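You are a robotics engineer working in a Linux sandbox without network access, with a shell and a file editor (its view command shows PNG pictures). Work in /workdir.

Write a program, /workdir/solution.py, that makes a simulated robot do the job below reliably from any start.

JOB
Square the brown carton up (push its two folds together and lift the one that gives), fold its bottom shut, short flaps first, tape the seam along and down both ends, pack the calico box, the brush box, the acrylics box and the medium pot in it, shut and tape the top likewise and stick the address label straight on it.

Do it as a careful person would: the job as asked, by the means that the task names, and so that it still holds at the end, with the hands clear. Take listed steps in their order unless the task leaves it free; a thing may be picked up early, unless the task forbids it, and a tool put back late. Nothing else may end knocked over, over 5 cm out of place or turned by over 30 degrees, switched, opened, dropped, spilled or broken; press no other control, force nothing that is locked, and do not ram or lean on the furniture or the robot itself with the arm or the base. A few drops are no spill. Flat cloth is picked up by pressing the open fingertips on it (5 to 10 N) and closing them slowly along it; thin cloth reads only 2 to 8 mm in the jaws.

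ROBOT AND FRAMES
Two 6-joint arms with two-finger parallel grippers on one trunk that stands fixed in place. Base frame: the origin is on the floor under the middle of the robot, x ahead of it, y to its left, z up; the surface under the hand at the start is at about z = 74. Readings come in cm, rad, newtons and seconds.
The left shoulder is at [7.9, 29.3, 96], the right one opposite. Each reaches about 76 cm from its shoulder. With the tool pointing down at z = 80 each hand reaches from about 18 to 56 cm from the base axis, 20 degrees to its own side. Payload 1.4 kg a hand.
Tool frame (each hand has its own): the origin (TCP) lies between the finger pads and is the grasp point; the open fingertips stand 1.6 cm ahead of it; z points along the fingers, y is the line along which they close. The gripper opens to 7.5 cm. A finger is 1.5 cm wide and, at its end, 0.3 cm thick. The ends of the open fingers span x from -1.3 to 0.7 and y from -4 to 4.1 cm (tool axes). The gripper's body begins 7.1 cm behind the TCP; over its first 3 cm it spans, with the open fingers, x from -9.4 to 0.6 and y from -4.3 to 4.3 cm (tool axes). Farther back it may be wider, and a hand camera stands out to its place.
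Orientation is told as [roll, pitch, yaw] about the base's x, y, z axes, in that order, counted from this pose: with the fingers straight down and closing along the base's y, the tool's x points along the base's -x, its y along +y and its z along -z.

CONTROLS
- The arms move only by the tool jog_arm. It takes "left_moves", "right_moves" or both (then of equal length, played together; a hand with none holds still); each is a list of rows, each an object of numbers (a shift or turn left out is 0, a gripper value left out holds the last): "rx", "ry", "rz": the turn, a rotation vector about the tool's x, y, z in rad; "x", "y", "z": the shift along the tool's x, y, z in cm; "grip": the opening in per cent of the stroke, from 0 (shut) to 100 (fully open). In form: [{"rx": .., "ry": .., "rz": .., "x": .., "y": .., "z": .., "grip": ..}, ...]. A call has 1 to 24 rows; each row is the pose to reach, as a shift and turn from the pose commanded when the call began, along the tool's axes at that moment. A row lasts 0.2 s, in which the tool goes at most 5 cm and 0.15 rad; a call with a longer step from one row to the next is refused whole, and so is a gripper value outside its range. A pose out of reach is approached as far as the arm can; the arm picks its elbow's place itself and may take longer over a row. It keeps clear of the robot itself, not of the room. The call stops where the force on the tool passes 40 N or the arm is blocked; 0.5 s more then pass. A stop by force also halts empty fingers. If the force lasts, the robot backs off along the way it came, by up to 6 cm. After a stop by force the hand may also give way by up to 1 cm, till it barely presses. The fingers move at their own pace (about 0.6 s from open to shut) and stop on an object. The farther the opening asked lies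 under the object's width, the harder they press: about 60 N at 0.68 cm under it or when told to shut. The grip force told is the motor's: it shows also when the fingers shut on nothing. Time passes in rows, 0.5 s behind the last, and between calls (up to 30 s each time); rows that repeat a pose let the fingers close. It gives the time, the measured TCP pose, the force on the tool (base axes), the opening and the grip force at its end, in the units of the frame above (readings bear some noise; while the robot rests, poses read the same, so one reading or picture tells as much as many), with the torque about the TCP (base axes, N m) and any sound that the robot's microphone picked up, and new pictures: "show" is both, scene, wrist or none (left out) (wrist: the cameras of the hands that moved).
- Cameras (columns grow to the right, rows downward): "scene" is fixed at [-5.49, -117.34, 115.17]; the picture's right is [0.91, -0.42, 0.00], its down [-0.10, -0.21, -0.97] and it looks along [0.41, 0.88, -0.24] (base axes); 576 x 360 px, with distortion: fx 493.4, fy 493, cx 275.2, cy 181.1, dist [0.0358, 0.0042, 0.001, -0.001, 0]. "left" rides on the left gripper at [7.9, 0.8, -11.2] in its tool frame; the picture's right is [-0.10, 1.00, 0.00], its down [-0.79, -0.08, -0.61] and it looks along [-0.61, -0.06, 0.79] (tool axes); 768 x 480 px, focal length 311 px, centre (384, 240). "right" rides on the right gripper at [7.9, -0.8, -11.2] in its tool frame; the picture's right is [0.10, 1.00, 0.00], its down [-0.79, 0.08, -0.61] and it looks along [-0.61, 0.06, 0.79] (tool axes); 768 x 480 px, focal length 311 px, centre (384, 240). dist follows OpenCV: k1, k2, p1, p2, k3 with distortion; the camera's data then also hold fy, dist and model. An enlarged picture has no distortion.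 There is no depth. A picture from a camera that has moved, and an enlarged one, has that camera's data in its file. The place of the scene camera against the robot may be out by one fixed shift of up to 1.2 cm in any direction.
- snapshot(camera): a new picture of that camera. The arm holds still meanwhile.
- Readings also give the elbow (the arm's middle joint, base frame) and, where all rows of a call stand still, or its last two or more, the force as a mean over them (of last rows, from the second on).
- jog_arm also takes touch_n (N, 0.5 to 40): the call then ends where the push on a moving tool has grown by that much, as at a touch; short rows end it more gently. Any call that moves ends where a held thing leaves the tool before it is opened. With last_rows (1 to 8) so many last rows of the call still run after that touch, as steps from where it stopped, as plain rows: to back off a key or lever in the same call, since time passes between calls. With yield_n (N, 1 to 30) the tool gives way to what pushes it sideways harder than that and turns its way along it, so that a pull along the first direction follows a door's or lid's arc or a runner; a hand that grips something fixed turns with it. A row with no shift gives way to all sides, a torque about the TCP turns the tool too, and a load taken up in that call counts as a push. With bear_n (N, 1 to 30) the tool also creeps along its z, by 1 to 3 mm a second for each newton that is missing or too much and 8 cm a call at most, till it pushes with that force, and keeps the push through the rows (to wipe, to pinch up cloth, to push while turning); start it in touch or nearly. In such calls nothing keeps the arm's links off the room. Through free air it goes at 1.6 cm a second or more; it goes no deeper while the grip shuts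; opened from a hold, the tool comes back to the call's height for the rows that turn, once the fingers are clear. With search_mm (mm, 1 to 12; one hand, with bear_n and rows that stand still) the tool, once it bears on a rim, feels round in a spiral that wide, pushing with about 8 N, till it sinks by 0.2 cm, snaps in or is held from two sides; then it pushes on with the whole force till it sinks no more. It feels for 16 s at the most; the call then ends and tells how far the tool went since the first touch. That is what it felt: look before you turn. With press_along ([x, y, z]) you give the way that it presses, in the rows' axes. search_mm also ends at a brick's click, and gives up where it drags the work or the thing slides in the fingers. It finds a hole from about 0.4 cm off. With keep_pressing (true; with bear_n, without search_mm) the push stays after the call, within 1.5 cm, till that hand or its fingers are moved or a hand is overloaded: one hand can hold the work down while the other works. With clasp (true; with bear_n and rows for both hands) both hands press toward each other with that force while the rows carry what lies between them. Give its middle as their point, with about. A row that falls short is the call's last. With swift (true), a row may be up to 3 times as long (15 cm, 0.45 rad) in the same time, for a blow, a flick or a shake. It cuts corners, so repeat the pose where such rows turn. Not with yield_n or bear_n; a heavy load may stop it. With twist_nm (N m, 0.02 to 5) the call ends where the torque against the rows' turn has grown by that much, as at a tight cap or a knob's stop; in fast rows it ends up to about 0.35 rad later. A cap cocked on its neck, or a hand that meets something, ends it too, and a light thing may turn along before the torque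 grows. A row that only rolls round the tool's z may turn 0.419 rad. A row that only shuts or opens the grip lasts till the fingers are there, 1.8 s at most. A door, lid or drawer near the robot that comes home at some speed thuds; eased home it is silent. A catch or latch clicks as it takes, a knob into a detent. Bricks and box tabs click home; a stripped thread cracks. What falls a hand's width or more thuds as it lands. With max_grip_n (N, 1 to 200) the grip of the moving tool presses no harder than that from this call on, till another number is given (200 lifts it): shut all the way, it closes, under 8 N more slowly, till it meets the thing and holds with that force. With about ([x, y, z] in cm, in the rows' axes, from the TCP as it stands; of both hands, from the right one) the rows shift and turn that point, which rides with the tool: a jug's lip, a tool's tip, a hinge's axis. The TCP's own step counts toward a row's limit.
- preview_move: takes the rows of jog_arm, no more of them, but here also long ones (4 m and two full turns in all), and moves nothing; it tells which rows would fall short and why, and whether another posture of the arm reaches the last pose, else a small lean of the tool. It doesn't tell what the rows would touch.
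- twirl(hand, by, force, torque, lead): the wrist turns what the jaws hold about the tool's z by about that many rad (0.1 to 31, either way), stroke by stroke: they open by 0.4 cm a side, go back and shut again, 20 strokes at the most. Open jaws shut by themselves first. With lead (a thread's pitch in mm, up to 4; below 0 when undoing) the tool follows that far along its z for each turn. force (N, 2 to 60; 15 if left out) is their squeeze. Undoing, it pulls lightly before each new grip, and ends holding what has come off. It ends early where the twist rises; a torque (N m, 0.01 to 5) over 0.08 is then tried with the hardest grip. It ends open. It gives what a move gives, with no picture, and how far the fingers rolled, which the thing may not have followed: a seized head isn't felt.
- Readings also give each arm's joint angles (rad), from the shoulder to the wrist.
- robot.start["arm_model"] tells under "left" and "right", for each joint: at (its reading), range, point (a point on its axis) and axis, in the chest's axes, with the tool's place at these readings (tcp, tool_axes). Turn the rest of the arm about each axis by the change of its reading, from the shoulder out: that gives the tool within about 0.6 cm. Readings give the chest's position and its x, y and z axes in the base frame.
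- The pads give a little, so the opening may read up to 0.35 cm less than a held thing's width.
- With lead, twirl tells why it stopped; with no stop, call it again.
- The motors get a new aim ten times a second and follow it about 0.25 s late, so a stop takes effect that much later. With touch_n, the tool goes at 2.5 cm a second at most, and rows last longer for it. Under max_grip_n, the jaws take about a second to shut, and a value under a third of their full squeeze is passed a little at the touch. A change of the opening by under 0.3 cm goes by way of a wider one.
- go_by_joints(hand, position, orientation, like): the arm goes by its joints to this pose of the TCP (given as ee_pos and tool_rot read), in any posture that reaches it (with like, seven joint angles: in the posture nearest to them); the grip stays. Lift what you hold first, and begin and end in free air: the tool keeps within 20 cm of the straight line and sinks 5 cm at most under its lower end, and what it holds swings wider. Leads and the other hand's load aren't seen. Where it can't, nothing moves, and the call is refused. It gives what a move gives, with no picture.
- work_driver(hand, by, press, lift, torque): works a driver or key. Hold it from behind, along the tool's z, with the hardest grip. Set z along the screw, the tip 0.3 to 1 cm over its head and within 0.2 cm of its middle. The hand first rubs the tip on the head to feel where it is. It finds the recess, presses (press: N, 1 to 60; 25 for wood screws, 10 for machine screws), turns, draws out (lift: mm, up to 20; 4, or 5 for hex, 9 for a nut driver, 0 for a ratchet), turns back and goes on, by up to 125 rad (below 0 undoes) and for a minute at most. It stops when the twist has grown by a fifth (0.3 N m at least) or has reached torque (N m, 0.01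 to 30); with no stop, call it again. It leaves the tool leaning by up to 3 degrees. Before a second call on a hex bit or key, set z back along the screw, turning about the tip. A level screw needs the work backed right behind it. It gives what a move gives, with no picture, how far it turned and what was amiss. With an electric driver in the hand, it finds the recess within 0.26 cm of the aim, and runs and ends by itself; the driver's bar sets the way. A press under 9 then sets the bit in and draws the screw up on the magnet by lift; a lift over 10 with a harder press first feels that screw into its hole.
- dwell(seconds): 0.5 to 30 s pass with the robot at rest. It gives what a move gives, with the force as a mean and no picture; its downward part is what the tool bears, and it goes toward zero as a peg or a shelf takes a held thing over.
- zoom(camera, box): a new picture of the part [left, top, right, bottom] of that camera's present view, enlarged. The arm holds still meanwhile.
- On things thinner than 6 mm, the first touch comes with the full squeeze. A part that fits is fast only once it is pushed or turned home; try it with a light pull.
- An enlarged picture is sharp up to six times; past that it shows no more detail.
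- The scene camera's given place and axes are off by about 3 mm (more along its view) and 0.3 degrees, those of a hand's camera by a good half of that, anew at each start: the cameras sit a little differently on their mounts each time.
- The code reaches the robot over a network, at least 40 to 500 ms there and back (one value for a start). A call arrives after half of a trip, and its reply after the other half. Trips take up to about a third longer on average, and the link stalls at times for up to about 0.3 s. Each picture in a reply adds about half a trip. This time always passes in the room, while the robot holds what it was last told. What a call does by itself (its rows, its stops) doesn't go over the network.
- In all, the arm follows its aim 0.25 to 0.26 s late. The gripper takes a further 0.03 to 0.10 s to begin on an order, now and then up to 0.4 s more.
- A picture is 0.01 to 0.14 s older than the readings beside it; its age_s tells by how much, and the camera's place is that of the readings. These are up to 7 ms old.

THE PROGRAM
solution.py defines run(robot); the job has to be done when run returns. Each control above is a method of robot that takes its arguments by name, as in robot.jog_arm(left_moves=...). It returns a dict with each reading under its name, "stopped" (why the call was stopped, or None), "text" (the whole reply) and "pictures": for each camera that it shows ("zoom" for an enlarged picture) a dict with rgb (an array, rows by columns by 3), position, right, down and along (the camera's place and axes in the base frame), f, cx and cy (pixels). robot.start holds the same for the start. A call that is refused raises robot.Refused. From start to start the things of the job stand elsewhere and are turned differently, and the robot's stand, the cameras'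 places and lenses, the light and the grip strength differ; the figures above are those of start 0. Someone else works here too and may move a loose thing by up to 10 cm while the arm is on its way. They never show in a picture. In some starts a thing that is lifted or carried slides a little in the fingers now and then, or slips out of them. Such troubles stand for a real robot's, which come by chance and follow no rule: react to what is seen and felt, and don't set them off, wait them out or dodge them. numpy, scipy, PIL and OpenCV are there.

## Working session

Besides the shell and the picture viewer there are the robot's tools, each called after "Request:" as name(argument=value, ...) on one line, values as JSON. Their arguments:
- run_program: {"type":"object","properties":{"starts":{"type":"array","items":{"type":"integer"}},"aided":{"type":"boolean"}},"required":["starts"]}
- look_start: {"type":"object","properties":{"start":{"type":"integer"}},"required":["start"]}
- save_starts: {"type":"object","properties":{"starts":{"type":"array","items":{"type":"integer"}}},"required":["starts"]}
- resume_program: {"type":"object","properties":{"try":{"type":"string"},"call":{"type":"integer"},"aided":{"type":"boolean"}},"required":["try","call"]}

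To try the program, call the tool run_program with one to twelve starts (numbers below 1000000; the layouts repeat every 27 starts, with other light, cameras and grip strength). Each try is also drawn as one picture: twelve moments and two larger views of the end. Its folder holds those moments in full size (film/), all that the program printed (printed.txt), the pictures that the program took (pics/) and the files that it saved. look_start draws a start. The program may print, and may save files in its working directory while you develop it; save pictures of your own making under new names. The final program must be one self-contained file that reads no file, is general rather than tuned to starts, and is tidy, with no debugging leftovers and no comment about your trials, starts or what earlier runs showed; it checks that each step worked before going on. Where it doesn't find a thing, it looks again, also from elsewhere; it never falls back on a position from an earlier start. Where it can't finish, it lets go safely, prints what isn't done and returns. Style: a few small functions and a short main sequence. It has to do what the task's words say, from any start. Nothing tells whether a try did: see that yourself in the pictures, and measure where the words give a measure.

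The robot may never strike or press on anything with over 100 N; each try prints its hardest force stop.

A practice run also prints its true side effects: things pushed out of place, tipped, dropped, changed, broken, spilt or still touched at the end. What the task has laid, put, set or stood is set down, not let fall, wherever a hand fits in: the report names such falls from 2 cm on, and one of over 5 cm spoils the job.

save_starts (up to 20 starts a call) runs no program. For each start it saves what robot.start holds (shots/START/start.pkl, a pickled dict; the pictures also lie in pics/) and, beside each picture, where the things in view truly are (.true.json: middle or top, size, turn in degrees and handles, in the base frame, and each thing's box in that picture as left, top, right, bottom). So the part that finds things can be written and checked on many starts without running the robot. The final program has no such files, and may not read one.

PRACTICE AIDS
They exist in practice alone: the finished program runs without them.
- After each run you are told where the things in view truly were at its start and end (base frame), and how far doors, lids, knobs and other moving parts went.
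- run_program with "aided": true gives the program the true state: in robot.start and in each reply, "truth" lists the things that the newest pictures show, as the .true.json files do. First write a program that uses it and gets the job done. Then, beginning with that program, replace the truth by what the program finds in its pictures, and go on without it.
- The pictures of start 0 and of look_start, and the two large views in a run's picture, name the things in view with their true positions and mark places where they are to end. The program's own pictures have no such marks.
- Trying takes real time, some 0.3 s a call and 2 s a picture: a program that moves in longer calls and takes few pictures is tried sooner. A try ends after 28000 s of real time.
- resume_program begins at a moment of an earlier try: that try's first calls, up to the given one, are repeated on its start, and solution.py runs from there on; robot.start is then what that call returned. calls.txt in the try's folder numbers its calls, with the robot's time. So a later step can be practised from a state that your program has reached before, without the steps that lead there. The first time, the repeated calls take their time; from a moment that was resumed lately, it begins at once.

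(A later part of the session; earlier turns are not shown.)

Request:
run_program(starts=[81,82,83,84,85,88,89,93,98,99,104,107], aided=true)

```text
start 81: the program ran to its end; ended at 1427 s after 541 calls; force stops 0; side effects: none; picture: runs/111_start81/film.png
truly, at the start (base frame, cm): calico box middle [40.8, 2.0, 75.8], turned 14.0 degrees; brown carton inside top [47.8, -15.3, 81.8], turned -97.0 degrees; brush box middle [42.7, 11.3, 75.0], turned 22.0 degrees; acrylics box middle [30.5, 20.4, 75.7], turned 176.0 degrees; medium pot middle [58.1, 25.1, 75.9], turned -75.0 degrees; address label middle [61.5, 11.3, 81.5], turned -99.0 degrees; brown carton front bottom flap middle [43.4, -14.8, 74.2], turned to 0.0 degrees (shut 90.0, open 0.0); brown carton back bottom flap middle [41.5, -29.6, 75.1], turned to 0.0 degrees (shut 90.0, open 0.0); brown carton left bottom flap middle [44.3, -11.3, 74.8], turned to 0.0 degrees (shut 90.0, open 0.0); brown carton right bottom flap middle [41.5, -33.2, 74.4], turned to -0.0 degrees (shut 90.0, open 0.0); brown carton back wall middle [50.1, -30.7, 75.1], turned to 178.0 degrees (shut 90.0, open 0.0); brown carton left wall middle [52.5, -12.4, 74.8], turned to 2.0 degrees (shut 90.0, open 0.0); brown carton right wall middle [49.7, -34.2, 74.4], turned to 2.0 degrees (shut 90.0, open 0.0); brown carton front top flap middle [60.6, -17.0, 74.2], turned to 0.0 degrees (shut 90.0, open 0.0); brown carton left top flap middle [60.6, -13.4, 74.8], turned to 0.0 degrees (shut 90.0, open 0.0); brown carton back top flap middle [58.7, -31.8, 75.1], turned to 0.0 degrees (shut 90.0, open 0.0)
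truly, at the end (base frame, cm): brown carton middle [53.3, -10.4, 79.0], turned -42.0 degrees; address label middle [49.7, -11.7, 84.1], turned -129.0 degrees; used round brush middle [24.1, 53.8, 84.1], turned -45.0 degrees; used flat brush middle [25.1, 54.1, 84.6], turned -45.0 degrees; used filbert brush middle [25.2, 55.3, 83.6], turned -45.0 degrees; brown carton back top flap middle [45.3, -18.8, 83.8], turned to 89.9 degrees (shut 90.0, open 0.0); brown brush pot middle [23.3, 55.9, 80.2], turned -45.0 degrees; brown carton back wall middle [42.8, -21.7, 79.0], turned to 88.6 degrees (shut 90.0, open 0.0); brown carton right top flap middle [53.6, -20.9, 83.4], turned to 89.9 degrees (shut 90.0, open 0.0); brown carton back bottom flap middle [45.3, -18.8, 74.2], turned to 90.0 degrees (shut 90.0, open 0.0); brown carton front top flap middle [50.7, -13.3, 83.8], turned to 90.2 degrees (shut 90.0, open 0.0); brown carton left wall middle [39.7, -8.6, 79.0], turned to 91.4 degrees (shut 90.0, open 0.0); brown carton right wall middle [56.4, -23.5, 79.0], turned to 91.4 degrees (shut 90.0, open 0.0)
truly, parts that move: brown carton front bottom flap turns from 90 (shut) to 0 (open) degrees: 0 at the start, 0 to 90.3 on the way, 90 at the end; brown carton back bottom flap turns from 90 (shut) to 0 (open) degrees: 0 at the start, -2.9 to 90.3 on the way, 90 at the end; brown carton left bottom flap turns from 90 (shut) to 0 (open) degrees: 0 at the start, 0 to 113.8 on the way, 89.7 at the end; brown carton right bottom flap turns from 90 (shut) to 0 (open) degrees: -0 at the start, -0 to 118.8 on the way, 89.7 at the end; brown carton back wall turns from 90 (shut) to 0 (open) degrees: 178 at the start, 45 to 178 on the way, 88.6 at the end; brown carton left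 wall turns from 90 (shut) to 0 (open) degrees: 2 at the start, 2 to 135 on the way, 91.4 at the end; brown carton right wall turns from 90 (shut) to 0 (open) degrees: 2 at the start, 2 to 135 on the way, 91.4 at the end; brown carton front top flap turns from 90 (shut) to 0 (open) degrees: 0 at the start, -1.1 to 90.2 on the way, 90.2 at the end

start 82: the program ran to its end; ended at 1451 s after 570 calls; force stops 3, the hardest at 40 N; side effects: none; picture: runs/111_start82/film.png
truly, at the start (base frame, cm): brown carton middle [52.3, -15.9, 74.2], turned -78.0 degrees; calico box middle [35.0, -1.7, 75.8], turned 29.0 degrees; brown carton inside top [48.2, -16.8, 81.8], turned -78.0 degrees; brush box middle [35.4, 5.4, 75.0], turned 13.0 degrees; acrylics box middle [26.8, 20.0, 75.7], turned -138.0 degrees; medium pot middle [38.7, 26.0, 75.9], turned -125.0 degrees; address label middle [45.8, 15.9, 81.5], turned -57.0 degrees; label feeder middle [49.0, 18.0, 77.7], turned -57.0 degrees; brown carton left bottom flap middle [43.5, -14.2, 74.8], turned to 0.0 degrees (shut 90.0, open 0.0); brown carton front bottom flap middle [43.8, -17.7, 74.2], turned to 0.0 degrees (shut 90.0, open 0.0); brown carton left wall middle [51.5, -12.5, 74.8], turned to 2.0 degrees (shut 90.0, open 0.0); brown carton back bottom flap middle [47.0, -32.4, 75.1], turned to 0.0 degrees (shut 90.0, open 0.0); brown carton right bottom flap middle [48.1, -35.7, 74.4], turned to -0.0 degrees (shut 90.0, open 0.0); brown carton left top flap middle [59.6, -10.7, 74.8], turned to 0.0 degrees (shut 90.0, open 0.0); brown carton back wall middle [55.4, -30.6, 75.1], turned to 178.0 degrees (shut 90.0, open 0.0); brown carton front top flap middle [60.7, -14.1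, 74.2], turned to 0.0 degrees (shut 90.0, open 0.0)
truly, at the end (base frame, cm): brown carton middle [43.1, -30.3, 86.4], turned -37.0 degrees; calico box middle [29.5, 12.5, 75.8], turned 28.0 degrees; brown carton inside top [47.8, -24.2, 90.6], turned -37.0 degrees; brush box middle [35.4, 5.4, 75.0], turned 13.0 degrees; acrylics box middle [26.8, 20.0, 75.7], turned -138.0 degrees; medium pot middle [38.7, 26.0, 75.9], turned -125.0 degrees; brown carton front bottom flap middle [44.8, -28.0, 93.8], turned to 47.3 degrees (shut 90.0, open 0.0); brown carton left bottom flap middle [42.0, -19.7, 91.0], turned to 86.9 degrees (shut 90.0, open 0.0); brown carton left wall middle [38.9, -17.4, 86.4], turned to 89.8 degrees (shut 90.0, open 0.0); brown carton right bottom flap middle [53.7, -28.6, 91.0], turned to 87.1 degrees (shut 90.0, open 0.0); brown carton front top flap middle [43.2, -30.2, 77.8], turned to 1.2 degrees (shut 90.0, open 0.0); brown carton back bottom flap middle [50.7, -20.4, 93.6], turned to 50.6 degrees (shut 90.0, open 0.0); brown brush pot middle [16.2, 55.9, 80.2], turned -45.0 degrees; brown carton left top flap middle [38.9, -17.4, 78.2], turned to 0.0 degrees (shut 90.0, open 0.0); brown carton right wall middle [56.7, -31.0, 86.4], turned to 89.8 degrees (shut 90.0, open 0.0); brown carton back wall middle [52.5, -18.1, 86.4], turned to 90.2 degrees (shut 90.0, open 0.0)
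truly, parts that move: brown carton left bottom flap turns from 90 (shut) to 0 (open) degrees: 0 at the start, 0 to 114 on the way, 86.9 at the end; brown carton front bottom flap turns from 90 (shut) to 0 (open) degrees: 0 at the start, 0 to 90.3 on the way, 47.3 at the end; brown carton left wall turns from 90 (shut) to 0 (open) degrees: 2 at the start, 2 to 135 on the way, 89.8 at the end; brown carton back bottom flap turns from 90 (shut) to 0 (open) degrees: 0 at the start, 0 to 90.3 on the way, 50.6 at the end; brown carton right bottom flap turns from 90 (shut) to 0 (open) degrees: -0 at the start, -0 to 128.4 on the way, 87.1 at the end; brown carton left top flap turns from 90 (shut) to 0 (open) degrees: 0 at the start, 0 to 0 on the way, 0 at the end; brown carton back wall turns from 90 (shut) to 0 (open) degrees: 178 at the start, 45 to 178 on the way, 90.2 at the end; brown carton front top flap turns from 90 (shut) to 0 (open) degrees: 0 at the start, 0 to 4.8 on the way, 1.2 at the end

start 83: the program ran to its end; ended at 1181 s after 504 calls; force stops 0; side effects: none; picture: runs/111_start83/film.png
truly, at the start (base frame, cm): calico box middle [37.0, 10.6, 75.8], turned 11.0 degrees; brown carton inside top [42.8, -6.1, 81.8], turned -77.0 degrees; brush box middle [33.8, 16.9, 75.0], turned 14.0 degrees; acrylics box middle [24.0, 24.3, 75.7], turned -137.0 degrees; medium pot middle [39.2, 31.7, 75.9], turned 147.0 degrees; address label middle [48.4, 24.0, 81.5], turned -55.0 degrees; used flat brush middle [18.0, 61.2, 84.6], turned -45.0 degrees; used round brush middle [17.0, 60.8, 84.1], turned -45.0 degrees; used filbert brush middle [18.2, 62.4, 83.6], turned -45.0 degrees; brown brush pot middle [16.3, 62.9,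 80.2], turned -45.0 degrees; brown carton left bottom flap middle [38.0, -3.6, 74.8], turned to 0.0 degrees (shut 90.0, open 0.0); brown carton front bottom flap middle [38.4, -7.1, 74.2], turned to 0.0 degrees (shut 90.0, open 0.0); brown carton left wall middle [46.1, -1.8, 74.8], turned to 2.0 degrees (shut 90.0, open 0.0); brown carton back bottom flap middle [41.8, -21.7, 75.1], turned to 0.0 degrees (shut 90.0, open 0.0); brown carton right bottom flap middle [42.9, -25.1, 74.4], turned to -0.0 degrees (shut 90.0, open 0.0); brown carton back wall middle [50.2, -19.8, 75.1], turned to 178.0 degrees (shut 90.0, open 0.0)
truly, at the end (base frame, cm): brown carton middle [54.5, -11.1, 79.0], turned -35.0 degrees; address label middle [50.8, -12.9, 84.0], turned -124.0 degrees; brown carton back top flap middle [47.4, -20.2, 83.8], turned to 89.9 degrees (shut 90.0, open 0.0); brown carton back wall middle [45.2, -23.4, 79.0], turned to 88.0 degrees (shut 90.0, open 0.0); brown carton left top flap middle [43.8, -13.1, 83.4], turned to 89.9 degrees (shut 90.0, open 0.0); brown carton right top flap middle [55.9, -21.4, 83.4], turned to 89.9 degrees (shut 90.0, open 0.0); brown carton left wall middle [40.7, -10.8, 79.0], turned to 92.0 degrees (shut 90.0, open 0.0); brown brush pot middle [16.3, 62.9, 80.2], turned -45.0 degrees; brown carton front top flap middle [52.3, -14.2, 83.8], turned to 90.2 degrees (shut 90.0, open 0.0); brown carton back bottom flap middle [47.4, -20.2, 74.2], turned to 90.0 degrees (shut 90.0, open 0.0); label feeder middle [51.6, 26.2, 77.7], turned -55.0 degrees; brown carton right wall middle [59.0, -23.7, 79.0], turned to 92.0 degrees (shut 90.0, open 0.0)
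truly, parts that move: brown carton left bottom flap turns from 90 (shut) to 0 (open) degrees: 0 at the start, 0 to 97.6 on the way, 89.7 at the end; brown carton front bottom flap turns from 90 (shut) to 0 (open) degrees: 0 at the start, -0.4 to 90.3 on the way, 90 at the end; brown carton left wall turns from 90 (shut) to 0 (open) degrees: 2 at the start, 2 to 135 on the way, 92 at the end; brown carton back bottom flap turns from 90 (shut) to 0 (open) degrees: 0 at the start, -1.3 to 90 on the way, 90 at the end; brown carton right bottom flap turns from 90 (shut) to 0 (open) degrees: -0 at the start, -0 to 116.7 on the way, 89.7 at the end; brown carton back wall turns from 90 (shut) to 0 (open) degrees: 178 at the start, 45 to 178 on the way, 88 at the end; brown carton right wall turns from 90 (shut) to 0 (open) degrees: 2 at the start, 2 to 135 on the way, 92 at the end; brown carton front top flap turns from 90 (shut) to 0 (open) degrees: 0 at the start, -0.5 to 90.2 on the way, 90.2 at the end

start 84: the program ran to its end; ended at 1798 s after 744 calls; force stops 0; side effects: none; picture: runs/111_start84/film.png
truly, at the start (base frame, cm): calico box middle [36.6, 0.4, 75.8], turned 16.0 degrees; brown carton inside top [41.7, -12.3, 81.8], turned -77.0 degrees; brush box middle [35.1, 10.4, 75.0], turned 3.0 degrees; acrylics box middle [31.1, 26.1, 75.7], turned 119.0 degrees; medium pot middle [45.2, 18.5, 75.9], turned -107.0 degrees; address label middle [55.5, 13.6, 81.5], turned -74.0 degrees; used flat brush middle [18.0, 54.1, 84.6], turned -45.0 degrees; used round brush middle [17.0, 53.8, 84.1], turned -45.0 degrees; used filbert brush middle [18.2, 55.3, 83.6], turned -45.0 degrees; brown brush pot middle [16.3, 55.9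, 80.2], turned -45.0 degrees; brown carton left bottom flap middle [37.0, -9.8, 74.8], turned to 0.0 degrees (shut 90.0, open 0.0); brown carton front bottom flap middle [37.4, -13.3, 74.2], turned to 0.0 degrees (shut 90.0, open 0.0); brown carton back bottom flap middle [40.7, -27.9, 75.1], turned to 0.0 degrees (shut 90.0, open 0.0); brown carton left wall middle [45.1, -8.0, 74.8], turned to 2.0 degrees (shut 90.0, open 0.0); brown carton right bottom flap middle [41.9, -31.3, 74.4], turned to -0.0 degrees (shut 90.0, open 0.0); brown carton back wall middle [49.1, -26.0, 75.1], turned to 178.0 degrees (shut 90.0, open 0.0)
truly, at the end (base frame, cm): brown carton middle [51.5, -11.2, 79.0], turned -43.0 degrees; address label middle [48.3, -12.1, 84.0], turned -133.0 degrees; used round brush middle [17.0, 53.8, 84.1], turned -45.0 degrees; used flat brush middle [18.0, 54.1, 84.6], turned -45.0 degrees; brown carton back top flap middle [43.9, -19.9, 83.8], turned to 89.8 degrees (shut 90.0, open 0.0); brown carton back wall middle [41.3, -22.7, 79.0], turned to 91.8 degrees (shut 90.0, open 0.0); brown brush pot middle [16.3, 55.9, 80.2], turned -45.0 degrees; brown carton right top flap middle [51.7, -22.1, 83.4], turned to 89.8 degrees (shut 90.0, open 0.0); brown carton left top flap middle [41.1, -11.8, 83.4], turned to 89.8 degrees (shut 90.0, open 0.0); brown carton front top flap middle [48.9, -14.0, 83.8], turned to 90.1 degrees (shut 90.0, open 0.0); brown carton back bottom flap middle [43.9, -19.9, 74.2], turned to 90.0 degrees (shut 90.0, open 0.0); brown carton right wall middle [54.6, -24.7, 79.0], turned to 88.2 degrees (shut 90.0, open 0.0); brown carton left wall middle [38.3, -9.3, 79.0], turned to 88.2 degrees (shut 90.0, open 0.0); red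 tape gun middle [57.8, -52.9, 76.9], turned 18.0 degrees
truly, parts that move: brown carton left bottom flap turns from 90 (shut) to 0 (open) degrees: 0 at the start, 0 to 113.5 on the way, 89.7 at the end; brown carton front bottom flap turns from 90 (shut) to 0 (open) degrees: 0 at the start, 0 to 90.3 on the way, 90 at the end; brown carton back bottom flap turns from 90 (shut) to 0 (open) degrees: 0 at the start, 0 to 90.3 on the way, 90 at the end; brown carton left wall turns from 90 (shut) to 0 (open) degrees: 2 at the start, 2 to 135 on the way, 88.2 at the end; brown carton right bottom flap turns from 90 (shut) to 0 (open) degrees: -0 at the start, -0 to 115.3 on the way, 89.7 at the end; brown carton back wall turns from 90 (shut) to 0 (open) degrees: 178 at the start, 45 to 178 on the way, 91.8 at the end; brown carton left top flap turns from 90 (shut) to 0 (open) degrees: 0 at the start, 0 to 109.9 on the way, 89.8 at the end; brown carton front top flap turns from 90 (shut) to 0 (open) degrees: 0 at the start, -0.6 to 90.1 on the way, 90.1 at the end

start 85: the program ran to its end; ended at 1505 s after 650 calls; force stops 0; side effects: none; picture: runs/111_start85/film.png
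truly, at the start (base frame, cm): calico box middle [42.9, -4.7, 75.8], turned 13.0 degrees; brown carton inside top [47.6, -22.2, 81.8], turned -84.0 degrees; brush box middle [41.3, 4.4, 75.0], turned 34.0 degrees; acrylics box middle [39.2, 19.9, 75.7], turned 48.0 degrees; medium pot middle [54.2, 11.6, 75.9], turned -47.0 degrees; address label middle [61.1, 2.8, 81.5], turned -57.0 degrees; used flat brush middle [25.1, 47.0, 84.6], turned -45.0 degrees; used round brush middle [24.1, 46.7, 84.1], turned -45.0 degrees; used filbert brush middle [25.2, 48.2, 83.6], turned -45.0 degrees; brown brush pot middle [23.3, 48.8, 80.2], turned -45.0 degrees; brown carton left bottom flap middle [43.2, -19.2, 74.8], turned to 0.0 degrees (shut 90.0, open 0.0); brown carton front bottom flap middle [43.2, -22.7, 74.2], turned to 0.0 degrees (shut 90.0, open 0.0); brown carton back bottom flap middle [44.9, -37.6, 75.1], turned to 0.0 degrees (shut 90.0, open 0.0); brown carton left wall middle [51.4, -18.3, 74.8], turned to 2.0 degrees (shut 90.0, open 0.0); brown carton right bottom flap middle [45.7, -41.1, 74.4], turned to -0.0 degrees (shut 90.0, open 0.0); brown carton back wall middle [53.5, -36.7, 75.1], turned to 178.0 degrees (shut 90.0, open 0.0)
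truly, at the end (base frame, cm): brown carton middle [53.0, -11.4, 79.0], turned -39.0 degrees; address label middle [49.9, -13.2, 84.0], turned -126.0 degrees; used round brush middle [24.7, 47.1, 83.9], turned -49.0 degrees; used flat brush middle [25.5, 47.4, 84.5], turned -47.0 degrees; used filbert brush middle [25.7, 48.4, 83.6], turned -48.0 degrees; brown brush pot middle [23.8, 48.9, 80.2], turned -53.0 degrees; brown carton back top flap middle [45.4, -20.1, 83.8], turned to 89.8 degrees (shut 90.0, open 0.0); brown carton back wall middle [43.0, -23.1, 79.0], turned to 88.0 degrees (shut 90.0, open 0.0); brown carton left top flap middle [42.2, -12.8, 83.4], turned to 89.7 degrees (shut 90.0, open 0.0); brown carton right top flap middle [53.8, -21.8, 83.4], turned to 89.7 degrees (shut 90.0, open 0.0); brown carton front top flap middle [50.6, -14.4, 83.8], turned to 89.4 degrees (shut 90.0, open 0.0); brown carton back bottom flap middle [45.4, -20.1, 74.2], turned to 90.0 degrees (shut 90.0, open 0.0); brown carton left wall middle [39.3, -10.3, 79.0], turned to 92.0 degrees (shut 90.0, open 0.0); brown carton right wall middle [56.7, -24.3, 79.0], turned to 92.0 degrees (shut 90.0, open 0.0)
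truly, parts that move: brown carton left bottom flap turns from 90 (shut) to 0 (open) degrees: 0 at the start, -6.4 to 108.3 on the way, 89.7 at the end; brown carton front bottom flap turns from 90 (shut) to 0 (open) degrees: 0 at the start, -0.1 to 90.3 on the way, 90 at the end; brown carton back bottom flap turns from 90 (shut) to 0 (open) degrees: 0 at the start, -0.1 to 90.3 on the way, 90 at the end; brown carton left wall turns from 90 (shut) to 0 (open) degrees: 2 at the start, 2 to 135 on the way, 92 at the end; brown carton right bottom flap turns from 90 (shut) to 0 (open) degrees: -0 at the start, -0.6 to 117.4 on the way, 89.7 at the end; brown carton back wall turns from 90 (shut) to 0 (open) degrees: 178 at the start, 45 to 178 on the way, 88 at the end; brown carton left top flap turns from 90 (shut) to 0 (open) degrees: 0 at the start, 0 to 111.6 on the way, 89.7 at the end; brown carton front top flap turns from 90 (shut) to 0 (open) degrees: 0 at the start, -1.5 to 89.5 on the way, 89.4 at the end

start 88: the program ran to its end; ended at 1144 s after 477 calls; force stops 0; side effects: none; picture: runs/111_start88/film.png
truly, at the start (base frame, cm): brown carton middle [50.8, -22.6, 74.2], turned -79.0 degrees; calico box middle [43.7, -3.3, 75.8], turned 31.0 degrees; brown carton inside top [46.6, -23.4, 81.8], turned -79.0 degrees; brush box middle [35.1, 4.4, 75.0], turned 37.0 degrees; acrylics box middle [34.3, 23.1, 75.7], turned -121.0 degrees; medium pot middle [54.6, 20.7, 75.9], turned -112.0 degrees; address label middle [59.9, 8.4, 81.5], turned -77.0 degrees; brown carton left bottom flap middle [42.0, -20.7, 74.8], turned to 0.0 degrees (shut 90.0, open 0.0); brown carton front bottom flap middle [42.3, -24.2,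 74.2], turned to 0.0 degrees (shut 90.0, open 0.0); brown carton left wall middle [50.1, -19.1, 74.8], turned to 2.0 degrees (shut 90.0, open 0.0); brown carton back bottom flap middle [45.2, -38.9, 75.1], turned to 0.0 degrees (shut 90.0, open 0.0); brown carton right bottom flap middle [46.3, -42.3, 74.4], turned to -0.0 degrees (shut 90.0, open 0.0); brown carton back wall middle [53.7, -37.3, 75.1], turned to 178.0 degrees (shut 90.0, open 0.0); brown carton left top flap middle [58.2, -17.5, 74.8], turned to 0.0 degrees (shut 90.0, open 0.0); brown carton front top flap middle [59.2, -20.9, 74.2], turned to 0.0 degrees (shut 90.0, open 0.0); brown carton right wall middle [54.4, -40.7, 74.4], turned to 2.0 degrees (shut 90.0, open 0.0)
truly, at the end (base frame, cm): brown carton middle [51.5, -10.8, 79.0], turned -44.0 degrees; calico box middle [42.7, -18.8, 76.5], turned -44.0 degrees; brown carton inside top [46.1, -16.3, 74.8], turned -44.0 degrees; brush box middle [43.2, -20.2, 79.3], turned -47.0 degrees; acrylics box middle [46.9, -13.3, 76.4], turned 133.0 degrees; medium pot middle [47.9, -14.5, 80.0], turned -177.0 degrees; address label middle [59.9, 8.4, 81.5], turned -77.0 degrees; used round brush middle [20.6, 50.2, 84.1], turned -45.0 degrees; used flat brush middle [21.6, 50.6, 84.6], turned -45.0 degrees; brown carton back top flap middle [40.7, -21.4, 87.6], turned to 2.9 degrees (shut 90.0, open 0.0); used filbert brush middle [21.7, 51.8, 83.6], turned -45.0 degrees; brown brush pot middle [19.8, 52.3, 80.2], turned -45.0 degrees; brown carton back wall middle [40.5, -21.6, 79.0], turned to 88.9 degrees (shut 90.0, open 0.0); brown carton right top flap middle [53.9, -23.9, 87.2], turned to 1.5 degrees (shut 90.0, open 0.0); brown carton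 left top flap middle [38.0, -8.3, 87.2], turned to -1.0 degrees (shut 90.0, open 0.0); brown carton back bottom flap middle [43.2, -18.8, 74.2], turned to 90.0 degrees (shut 90.0, open 0.0)
truly, parts that move: brown carton left bottom flap turns from 90 (shut) to 0 (open) degrees: 0 at the start, 0 to 107.6 on the way, 89.7 at the end; brown carton front bottom flap turns from 90 (shut) to 0 (open) degrees: 0 at the start, 0 to 90.3 on the way, 90 at the end; brown carton left wall turns from 90 (shut) to 0 (open) degrees: 2 at the start, 2 to 135 on the way, 91.1 at the end; brown carton back bottom flap turns from 90 (shut) to 0 (open) degrees: 0 at the start, -1 to 90.3 on the way, 90 at the end; brown carton right bottom flap turns from 90 (shut) to 0 (open) degrees: -0 at the start, -0 to 117.6 on the way, 89.7 at the end; brown carton back wall turns from 90 (shut) to 0 (open) degrees: 178 at the start, 45 to 178 on the way, 88.9 at the end; brown carton left top flap turns from 90 (shut) to 0 (open) degrees: 0 at the start, -1.3 to 0 on the way, -1 at the end; brown carton front top flap turns from 90 (shut) to 0 (open) degrees: 0 at the start, -1.5 to 4.2 on the way, -0.3 at the end

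start 89: the program ran to its end; ended at 1158 s after 516 calls; force stops 0; side effects: none; picture: runs/111_start89/film.png
truly, at the start (base frame, cm): brown carton middle [50.2, -14.5, 74.2], turned -93.0 degrees; calico box middle [34.5, 3.0, 75.8], turned 13.0 degrees; brown carton inside top [45.9, -14.3, 81.8], turned -93.0 degrees; brush box middle [32.8, 8.3, 75.0], turned 10.0 degrees; acrylics box middle [43.3, 19.8, 75.7], turned -145.0 degrees; medium pot middle [30.6, 24.4, 75.9], turned 175.0 degrees; address label middle [56.5, 12.5, 81.5], turned -82.0 degrees; brown carton front bottom flap middle [41.5, -14.1, 74.2], turned to 0.0 degrees (shut 90.0, open 0.0); brown carton left bottom flap middle [42.1, -10.6, 74.8], turned to 0.0 degrees (shut 90.0, open 0.0); brown carton back bottom flap middle [40.7, -29.0, 75.1], turned to 0.0 degrees (shut 90.0, open 0.0); label feeder middle [60.3, 13.1, 77.7], turned -82.0 degrees; brown carton right bottom flap middle [40.9, -32.6, 74.4], turned to -0.0 degrees (shut 90.0, open 0.0); brown carton left wall middle [50.3, -11.0, 74.8], turned to 2.0 degrees (shut 90.0, open 0.0); brown carton back wall middle [49.4, -29.5, 75.1], turned to 178.0 degrees (shut 90.0, open 0.0); brown carton right wall middle [49.2, -33.0, 74.4], turned to 2.0 degrees (shut 90.0, open 0.0); brown carton left top flap middle [58.6, -11.5, 74.8], turned to 0.0 degrees (shut 90.0, open 0.0)
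truly, at the end (base frame, cm): brown carton middle [53.8, -11.1, 79.0], turned -37.0 degrees; address label middle [49.9, -12.4, 84.0], turned -126.0 degrees; used round brush middle [17.0, 53.8, 84.1], turned -45.0 degrees; used flat brush middle [18.0, 54.1, 84.6], turned -45.0 degrees; used filbert brush middle [18.2, 55.3, 83.6], turned -45.0 degrees; brown carton back top flap middle [46.3, -19.8, 83.8], turned to 89.9 degrees (shut 90.0, open 0.0); brown carton back wall middle [44.0, -22.9, 79.0], turned to 87.6 degrees (shut 90.0, open 0.0); brown brush pot middle [16.3, 55.9, 80.2], turned -45.0 degrees; brown carton left top flap middle [42.9, -12.6, 83.4], turned to 89.9 degrees (shut 90.0, open 0.0); brown carton right top flap middle [54.8, -21.3, 83.4], turned to 89.9 degrees (shut 90.0, open 0.0); brown carton left wall middle [40.0, -10.2, 79.0], turned to 92.4 degrees (shut 90.0, open 0.0); brown carton back bottom flap middle [46.3, -19.8, 74.2], turned to 90.0 degrees (shut 90.0, open 0.0); brown carton front top flap middle [51.5, -14.1, 83.8], turned to 90.2 degrees (shut 90.0, open 0.0); brown carton right wall middle [57.8, -23.8, 79.0], turned to 92.4 degrees (shut 90.0, open 0.0)
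truly, parts that move: brown carton front bottom flap turns from 90 (shut) to 0 (open) degrees: 0 at the start, 0 to 90.3 on the way, 90 at the end; brown carton left bottom flap turns from 90 (shut) to 0 (open) degrees: 0 at the start, 0 to 114 on the way, 89.7 at the end; brown carton back bottom flap turns from 90 (shut) to 0 (open) degrees: 0 at the start, -1.8 to 90.3 on the way, 90 at the end; brown carton right bottom flap turns from 90 (shut) to 0 (open) degrees: -0 at the start, -0 to 120.7 on the way, 89.7 at the end; brown carton left wall turns from 90 (shut) to 0 (open) degrees: 2 at the start, 2 to 135 on the way, 92.4 at the end; brown carton back wall turns from 90 (shut) to 0 (open) degrees: 178 at the start, 45 to 178 on the way, 87.6 at the end; brown carton right wall turns from 90 (shut) to 0 (open) degrees: 2 at the start, 2 to 135 on the way, 92.4 at the end; brown carton left top flap turns from 90 (shut) to 0 (open) degrees: 0 at the start, 0 to 111.8 on the way, 89.9 at the end

start 93: the program ran to its end; ended at 1301 s after 504 calls; force stops 0; side effects: none; picture: runs/111_start93/film.png
truly, at the start (base frame, cm): brown carton middle [47.9, -5.0, 74.2], turned -74.0 degrees; calico box middle [40.2, 11.0, 75.8], turned 16.0 degrees; brown carton inside top [43.8, -6.1, 81.8], turned -74.0 degrees; brush box middle [38.2, 17.8, 75.0], turned 16.0 degrees; acrylics box middle [28.8, 26.2, 75.7], turned -21.0 degrees; medium pot middle [38.5, 32.8, 75.9], turned 59.0 degrees; address label middle [56.1, 21.8, 81.5], turned -74.0 degrees; brown carton left bottom flap middle [39.0, -3.9, 74.8], turned to 0.0 degrees (shut 90.0, open 0.0); brown carton front bottom flap middle [39.6, -7.4, 74.2], turned to 0.0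 degrees (shut 90.0, open 0.0); brown carton left wall middle [46.9, -1.6, 74.8], turned to 2.0 degrees (shut 90.0, open 0.0); brown carton back bottom flap middle [43.7, -21.8, 75.1], turned to 0.0 degrees (shut 90.0, open 0.0); brown carton right bottom flap middle [45.1, -25.0, 74.4], turned to -0.0 degrees (shut 90.0, open 0.0); brown carton back wall middle [52.0, -19.4, 75.1], turned to 178.0 degrees (shut 90.0, open 0.0); brown carton left top flap middle [54.8, 0.7, 74.8], turned to 0.0 degrees (shut 90.0, open 0.0); brown carton front top flap middle [56.2, -2.6, 74.2], turned to 0.0 degrees (shut 90.0, open 0.0); brown carton right wall middle [53.0, -22.8, 74.4], turned to 2.0 degrees (shut 90.0, open 0.0)
truly, at the end (base frame, cm): brown carton middle [52.8, -10.4, 79.0], turned -41.0 degrees; address label middle [48.8, -12.1, 84.0], turned -131.0 degrees; brown carton back top flap middle [44.9, -18.9, 83.8], turned to 89.9 degrees (shut 90.0, open 0.0); brown carton back wall middle [42.4, -21.8, 79.0], turned to 88.6 degrees (shut 90.0, open 0.0); brown carton left top flap middle [42.0, -11.3, 83.4], turned to 89.9 degrees (shut 90.0, open 0.0); brown carton right top flap middle [53.2, -20.9, 83.4], turned to 89.9 degrees (shut 90.0, open 0.0); brown carton front top flap middle [50.3, -13.3, 83.8], turned to 90.2 degrees (shut 90.0, open 0.0); brown carton back bottom flap middle [44.9, -18.9, 74.2], turned to 90.0 degrees (shut 90.0, open 0.0); brown carton left wall middle [39.1, -8.8, 79.0], turned to 91.4 degrees (shut 90.0, open 0.0); brown carton right wall middle [56.0, -23.5, 79.0], turned to 91.4 degrees (shut 90.0, open 0.0)
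truly, parts that move: brown carton left bottom flap turns from 90 (shut) to 0 (open) degrees: 0 at the start, 0 to 109.3 on the way, 89.7 at the end; brown carton front bottom flap turns from 90 (shut) to 0 (open) degrees: 0 at the start, 0 to 90.3 on the way, 90 at the end; brown carton left wall turns from 90 (shut) to 0 (open) degrees: 2 at the start, 2 to 135 on the way, 91.4 at the end; brown carton back bottom flap turns from 90 (shut) to 0 (open) degrees: 0 at the start, -1.3 to 90.3 on the way, 90 at the end; brown carton right bottom flap turns from 90 (shut) to 0 (open) degrees: -0 at the start, -0 to 115.4 on the way, 89.7 at the end; brown carton back wall turns from 90 (shut) to 0 (open) degrees: 178 at the start, 45 to 178 on the way, 88.6 at the end; brown carton left top flap turns from 90 (shut) to 0 (open) degrees: 0 at the start, -1.1 to 107.8 on the way, 89.9 at the end; brown carton front top flap turns from 90 (shut) to 0 (open) degrees: 0 at the start, 0 to 90.2 on the way, 90.2 at the end

start 98: the program ran to its end; ended at 1304 s after 529 calls; force stops 4, the hardest at 40 N; side effects: kit carton left is still touched; kit carton right top is still touched; picture: runs/111_start98/film.png
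truly, at the start (base frame, cm): brown carton middle [54.6, -19.2, 74.2], turned -100.0 degrees; calico box middle [44.2, -0.8, 75.8], turned 20.0 degrees; brown carton inside top [50.4, -18.5, 81.8], turned -100.0 degrees; brush box middle [47.8, 18.0, 75.0], turned -136.0 degrees; acrylics box middle [33.1, 17.6, 75.7], turned 159.0 degrees; medium pot middle [43.1, 28.3, 75.9], turned -4.0 degrees; address label middle [55.4, 9.8, 81.5], turned -60.0 degrees; used round brush middle [24.1, 53.8, 84.1], turned -45.0 degrees; used flat brush middle [25.1, 54.1, 84.6], turned -45.0 degrees; used filbert brush middle [25.2, 55.3, 83.6], turned -45.0 degrees; brown brush pot middle [23.3, 55.9, 80.2], turned -45.0 degrees; brown carton front bottom flap middle [46.1, -17.7, 74.2], turned to 0.0 degrees (shut 90.0, open 0.0); brown carton left bottom flap middle [47.1, -14.3, 74.8], turned to 0.0 degrees (shut 90.0, open 0.0); brown carton back bottom flap middle [43.4, -32.5, 75.1], turned to 0.0 degrees (shut 90.0, open 0.0); brown carton right bottom flap middle [43.1, -36.0, 74.4], turned to -0.0 degrees (shut 90.0, open 0.0); brown carton left wall middle [55.2, -15.8, 74.8], turned to 2.0 degrees (shut 90.0, open 0.0)
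truly, at the end (base frame, cm): brown carton middle [52.3, -10.5, 79.0], turned -42.0 degrees; calico box middle [43.9, -19.2, 76.5], turned -47.0 degrees; brown carton inside top [47.1, -16.2, 74.8], turned -42.0 degrees; brush box middle [43.0, -19.7, 79.3], turned 136.0 degrees; acrylics box middle [47.3, -12.5, 76.3], turned 134.0 degrees; medium pot middle [48.2, -13.0, 79.9], turned -67.0 degrees; address label middle [55.4, 9.8, 81.5], turned -60.0 degrees; brown carton right top flap middle [55.1, -23.4, 87.2], turned to 2.6 degrees (shut 90.0, open 0.0); brown carton left top flap middle [38.6, -8.5, 87.2], turned to -1.3 degrees (shut 90.0, open 0.0); brown carton left wall middle [38.6, -8.5, 79.0], turned to 92.1 degrees (shut 90.0, open 0.0); brown carton right wall middle [55.2, -23.6, 79.0], turned to 92.1 degrees (shut 90.0, open 0.0); brown carton front top flap middle [52.2, -10.6, 87.6], turned to 1.0 degrees (shut 90.0, open 0.0); brown carton right bottom flap middle [52.5, -20.9, 74.5], turned to 89.7 degrees (shut 90.0, open 0.0); brown carton front bottom flap middle [49.7, -13.4, 74.2], turned to 90.0 degrees (shut 90.0, open 0.0); brown carton back top flap middle [41.7, -21.4, 87.6], turned to 4.0 degrees (shut 90.0, open 0.0); brown carton back wall middle [41.6, -21.6, 79.0], turned to 87.9 degrees (shut 90.0, open 0.0)
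truly, parts that move: brown carton front bottom flap turns from 90 (shut) to 0 (open) degrees: 0 at the start, -0.3 to 90.3 on the way, 90 at the end; brown carton left bottom flap turns from 90 (shut) to 0 (open) degrees: 0 at the start, 0 to 108.5 on the way, 89.7 at the end; brown carton back bottom flap turns from 90 (shut) to 0 (open) degrees: 0 at the start, -1.2 to 90.3 on the way, 90 at the end; brown carton right bottom flap turns from 90 (shut) to 0 (open) degrees: -0 at the start, -0 to 116.3 on the way, 89.7 at the end; brown carton left wall turns from 90 (shut) to 0 (open) degrees: 2 at the start, 2 to 135 on the way, 92.1 at the end; brown carton back wall turns from 90 (shut) to 0 (open) degrees: 178 at the start, 45 to 178 on the way, 87.9 at the end; brown carton left top flap turns from 90 (shut) to 0 (open) degrees: 0 at the start, -3.1 to 0 on the way, -1.3 at the end; brown carton front top flap turns from 90 (shut) to 0 (open) degrees: 0 at the start, -1.5 to 5.5 on the way, 1 at the end

start 99: the program ran to its end; ended at 1545 s after 594 calls; force stops 0; side effects: none; picture: runs/111_start99/film.png
truly, at the start (base frame, cm): brown carton middle [51.6, -11.8, 74.2], turned -82.0 degrees; calico box middle [40.8, 7.6, 75.8], turned 15.0 degrees; brown carton inside top [47.4, -12.4, 81.8], turned -82.0 degrees; brush box middle [40.0, 13.4, 75.0], turned 18.0 degrees; acrylics box middle [36.2, 29.7, 75.7], turned 10.0 degrees; medium pot middle [50.9, 29.8, 75.9], turned -145.0 degrees; address label middle [59.9, 23.5, 81.5], turned -57.0 degrees; used flat brush middle [25.1, 61.2, 84.6], turned -45.0 degrees; used round brush middle [24.1, 60.8, 84.1], turned -45.0 degrees; used filbert brush middle [25.2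, 62.4, 83.6], turned -45.0 degrees; brown brush pot middle [23.3, 62.9, 80.2], turned -45.0 degrees; brown carton left bottom flap middle [42.9, -9.5, 74.8], turned to 0.0 degrees (shut 90.0, open 0.0); brown carton front bottom flap middle [43.0, -13.0, 74.2], turned to 0.0 degrees (shut 90.0, open 0.0); brown carton left wall middle [51.1, -8.3, 74.8], turned to 2.0 degrees (shut 90.0, open 0.0); brown carton back bottom flap middle [45.1, -27.9, 75.1], turned to 0.0 degrees (shut 90.0, open 0.0); brown carton right bottom flap middle [46.0, -31.3, 74.4], turned to -0.0 degrees (shut 90.0, open 0.0)
truly, at the end (base frame, cm): brown carton middle [44.0, -24.8, 86.4], turned -35.0 degrees; calico box middle [40.8, 7.6, 75.8], turned 15.0 degrees; brown carton inside top [48.4, -18.5, 90.6], turned -35.0 degrees; acrylics box middle [36.2, 29.7, 75.7], turned 10.0 degrees; medium pot middle [50.9, 29.8, 75.9], turned -145.0 degrees; address label middle [59.9, 23.5, 81.5], turned -57.0 degrees; brown carton front bottom flap middle [46.2, -21.7, 91.2], turned to 90.2 degrees (shut 90.0, open 0.0); brown carton left bottom flap middle [42.4, -14.3, 90.8], turned to 89.8 degrees (shut 90.0, open 0.0); used round brush middle [24.1, 60.8, 84.1], turned -45.0 degrees; used flat brush middle [25.1, 61.2, 84.6], turned -45.0 degrees; brown carton right bottom flap middle [54.5, -22.8, 90.8], turned to 89.8 degrees (shut 90.0, open 0.0); brown carton front top flap middle [44.0, -24.8, 77.8], turned to 1.2 degrees (shut 90.0, open 0.0); brown carton left wall middle [39.3, -12.1, 86.4], turned to 89.6 degrees (shut 90.0, open 0.0); brown carton back bottom flap middle [50.7, -15.4, 91.2], turned to 90.1 degrees (shut 90.0, open 0.0); brown carton right wall middle [57.6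, -25.0, 86.4], turned to 89.6 degrees (shut 90.0, open 0.0); brown brush pot middle [23.3, 62.9, 80.2], turned -45.0 degrees
truly, parts that move: brown carton left bottom flap turns from 90 (shut) to 0 (open) degrees: 0 at the start, 0 to 113.5 on the way, 89.8 at the end; brown carton front bottom flap turns from 90 (shut) to 0 (open) degrees: 0 at the start, 0 to 90.3 on the way, 90.2 at the end; brown carton left wall turns from 90 (shut) to 0 (open) degrees: 2 at the start, 2 to 135 on the way, 89.6 at the end; brown carton back bottom flap turns from 90 (shut) to 0 (open) degrees: 0 at the start, 0 to 90.3 on the way, 90.1 at the end; brown carton right bottom flap turns from 90 (shut) to 0 (open) degrees: -0 at the start, -0 to 118.1 on the way, 89.8 at the end; brown carton back wall turns from 90 (shut) to 0 (open) degrees: 178 at the start, 45 to 178 on the way, 90.4 at the end; brown carton left top flap turns from 90 (shut) to 0 (open) degrees: 0 at the start, 0 to 0 on the way, 0 at the end; brown carton front top flap turns from 90 (shut) to 0 (open) degrees: 0 at the start, -0.6 to 4.2 on the way, 1.2 at the end

start 104: the program ran to its end; ended at 1229 s after 541 calls; force stops 0; side effects: none; picture: runs/111_start104/film.png
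truly, at the start (base frame, cm): brown carton middle [44.6, -17.0, 74.2], turned -91.0 degrees; calico box middle [35.4, 1.9, 75.8], turned 21.0 degrees; brown carton inside top [40.4, -16.9, 81.8], turned -91.0 degrees; brush box middle [34.4, 5.6, 75.0], turned 20.0 degrees; acrylics box middle [27.8, 24.9, 75.7], turned -142.0 degrees; medium pot middle [41.0, 21.2, 75.9], turned 159.0 degrees; address label middle [52.0, 16.0, 81.5], turned -72.0 degrees; brown carton left bottom flap middle [36.4, -13.4, 74.8], turned to 0.0 degrees (shut 90.0, open 0.0); used flat brush middle [18.0, 54.1, 84.6], turned -45.0 degrees; brown carton front bottom flap middle [36.0, -16.9, 74.2], turned to 0.0 degrees (shut 90.0, open 0.0); used round brush middle [17.0, 53.8, 84.1], turned -45.0 degrees; used filbert brush middle [18.2, 55.3, 83.6], turned -45.0 degrees; brown carton left wall middle [44.7, -13.5, 74.8], turned to 2.0 degrees (shut 90.0, open 0.0); brown brush pot middle [16.3, 55.9, 80.2], turned -45.0 degrees; brown carton back bottom flap middle [35.8, -31.9, 75.1], turned to 0.0 degrees (shut 90.0, open 0.0); brown carton left top flap middle [52.9, -13.6, 74.8], turned to 0.0 degrees (shut 90.0, open 0.0)
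truly, at the end (base frame, cm): brown carton middle [52.8, -11.2, 79.0], turned -41.0 degrees; address label middle [49.4, -11.9, 84.0], turned -129.0 degrees; used round brush middle [17.0, 53.8, 84.1], turned -45.0 degrees; used flat brush middle [18.0, 54.1, 84.6], turned -45.0 degrees; brown carton back top flap middle [45.3, -20.0, 83.8], turned to 89.9 degrees (shut 90.0, open 0.0); brown carton back wall middle [42.8, -22.9, 79.0], turned to 90.0 degrees (shut 90.0, open 0.0); brown brush pot middle [16.3, 55.9, 80.2], turned -45.0 degrees; brown carton right top flap middle [53.4, -21.9, 83.4], turned to 89.9 degrees (shut 90.0, open 0.0); brown carton front top flap middle [50.3, -14.1, 83.8], turned to 90.2 degrees (shut 90.0, open 0.0); brown carton back bottom flap middle [45.3, -20.0, 74.2], turned to 90.0 degrees (shut 90.0, open 0.0); brown carton left wall middle [39.3, -9.8, 79.0], turned to 90.0 degrees (shut 90.0, open 0.0); brown carton right wall middle [56.3, -24.4, 79.0], turned to 90.0 degrees (shut 90.0, open 0.0)
truly, parts that move: brown carton left bottom flap turns from 90 (shut) to 0 (open) degrees: 0 at the start, 0 to 109.4 on the way, 89.7 at the end; brown carton front bottom flap turns from 90 (shut) to 0 (open) degrees: 0 at the start, 0 to 90.3 on the way, 90 at the end; brown carton left wall turns from 90 (shut) to 0 (open) degrees: 2 at the start, 2 to 135 on the way, 90 at the end; brown carton back bottom flap turns from 90 (shut) to 0 (open) degrees: 0 at the start, 0 to 90 on the way, 90 at the end; brown carton left top flap turns from 90 (shut) to 0 (open) degrees: 0 at the start, 0 to 109.3 on the way, 89.9 at the end; brown carton front top flap turns from 90 (shut) to 0 (open) degrees: 0 at the start, -2.3 to 90.2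 on the way, 90.2 at the end; brown carton back wall turns from 90 (shut) to 0 (open) degrees: 178 at the start, 45 to 178 on the way, 90 at the end; brown carton right bottom flap turns from 90 (shut) to 0 (open) degrees: -0 at the start, -0 to 111.1 on the way, 89.7 at the end

start 107: the program ran to its end; ended at 1217 s after 547 calls; force stops 0; side effects: none; picture: runs/111_start107/film.png
truly, at the start (base frame, cm): brown carton middle [48.0, -17.3, 74.2], turned -54.0 degrees; calico box middle [38.7, -0.8, 75.8], turned 17.0 degrees; brown carton inside top [44.6, -19.8, 81.8], turned -54.0 degrees; brush box middle [38.7, 5.1, 75.0], turned 21.0 degrees; acrylics box middle [33.1, 14.8, 75.7], turned -136.0 degrees; medium pot middle [46.2, 24.3, 75.9], turned 169.0 degrees; address label middle [55.4, 9.8, 81.5], turned -59.0 degrees; brown carton left bottom flap middle [39.2, -19.3, 74.8], turned to 0.0 degrees (shut 90.0, open 0.0); brown carton front bottom flap middle [41.0, -22.4, 74.2], turned to 0.0 degrees (shut 90.0, open 0.0); brown carton left wall middle [45.9, -14.5, 74.8], turned to 2.0 degrees (shut 90.0, open 0.0); brown carton back bottom flap middle [49.7, -34.5, 75.1], turned to 0.0 degrees (shut 90.0, open 0.0); label feeder middle [58.7, 11.7, 77.7], turned -59.0 degrees; brown carton left top flap middle [52.6, -9.7, 74.8], turned to 0.0 degrees (shut 90.0, open 0.0); brown carton right bottom flap middle [52.1, -37.2, 74.4], turned to -0.0 degrees (shut 90.0, open 0.0); brown carton back wall middle [56.7, -29.5, 75.1], turned to 178.0 degrees (shut 90.0, open 0.0); brown carton front top flap middle [55.0, -12.3, 74.2], turned to 0.0 degrees (shut 90.0, open 0.0)
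truly, at the end (base frame, cm): brown carton middle [54.5, -11.8, 79.0], turned -38.0 degrees; address label middle [51.3, -13.5, 84.0], turned -128.0 degrees; used round brush middle [20.6, 50.2, 84.1], turned -45.0 degrees; used flat brush middle [21.6, 50.6, 84.6], turned -45.0 degrees; used filbert brush middle [21.7, 51.8, 83.6], turned -45.0 degrees; brown carton back top flap middle [47.3, -20.8, 83.8], turned to 89.9 degrees (shut 90.0, open 0.0); brown brush pot middle [19.8, 52.3, 80.2], turned -45.0 degrees; brown carton back wall middle [45.0, -23.9, 79.0], turned to 89.5 degrees (shut 90.0, open 0.0); brown carton left top flap middle [43.9, -13.4, 83.4], turned to 89.9 degrees (shut 90.0, open 0.0); brown carton right top flap middle [55.6, -22.3, 83.4], turned to 89.9 degrees (shut 90.0, open 0.0); brown carton front top flap middle [52.2, -14.8, 83.8], turned to 90.2 degrees (shut 90.0, open 0.0); brown carton left wall middle [40.9, -11.0, 79.0], turned to 90.5 degrees (shut 90.0, open 0.0); brown carton back bottom flap middle [47.3, -20.8, 74.2], turned to 90.0 degrees (shut 90.0, open 0.0); brown carton right wall middle [58.6, -24.6, 79.0], turned to 90.5 degrees (shut 90.0, open 0.0)
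truly, parts that move: brown carton left bottom flap turns from 90 (shut) to 0 (open) degrees: 0 at the start, 0 to 112.7 on the way, 89.7 at the end; brown carton front bottom flap turns from 90 (shut) to 0 (open) degrees: 0 at the start, 0 to 90.3 on the way, 90 at the end; brown carton left wall turns from 90 (shut) to 0 (open) degrees: 2 at the start, 2 to 135 on the way, 90.5 at the end; brown carton back bottom flap turns from 90 (shut) to 0 (open) degrees: 0 at the start, 0 to 90.3 on the way, 90 at the end; brown carton left top flap turns from 90 (shut) to 0 (open) degrees: 0 at the start, 0 to 109.5 on the way, 89.9 at the end; brown carton right bottom flap turns from 90 (shut) to 0 (open) degrees: -0 at the start, -0 to 111.2 on the way, 89.7 at the end; brown carton back wall turns from 90 (shut) to 0 (open) degrees: 178 at the start, 45 to 178 on the way, 89.5 at the end; brown carton front top flap turns from 90 (shut) to 0 (open) degrees: 0 at the start, -1.3 to 90.3 on the way, 90.2 at the end
```

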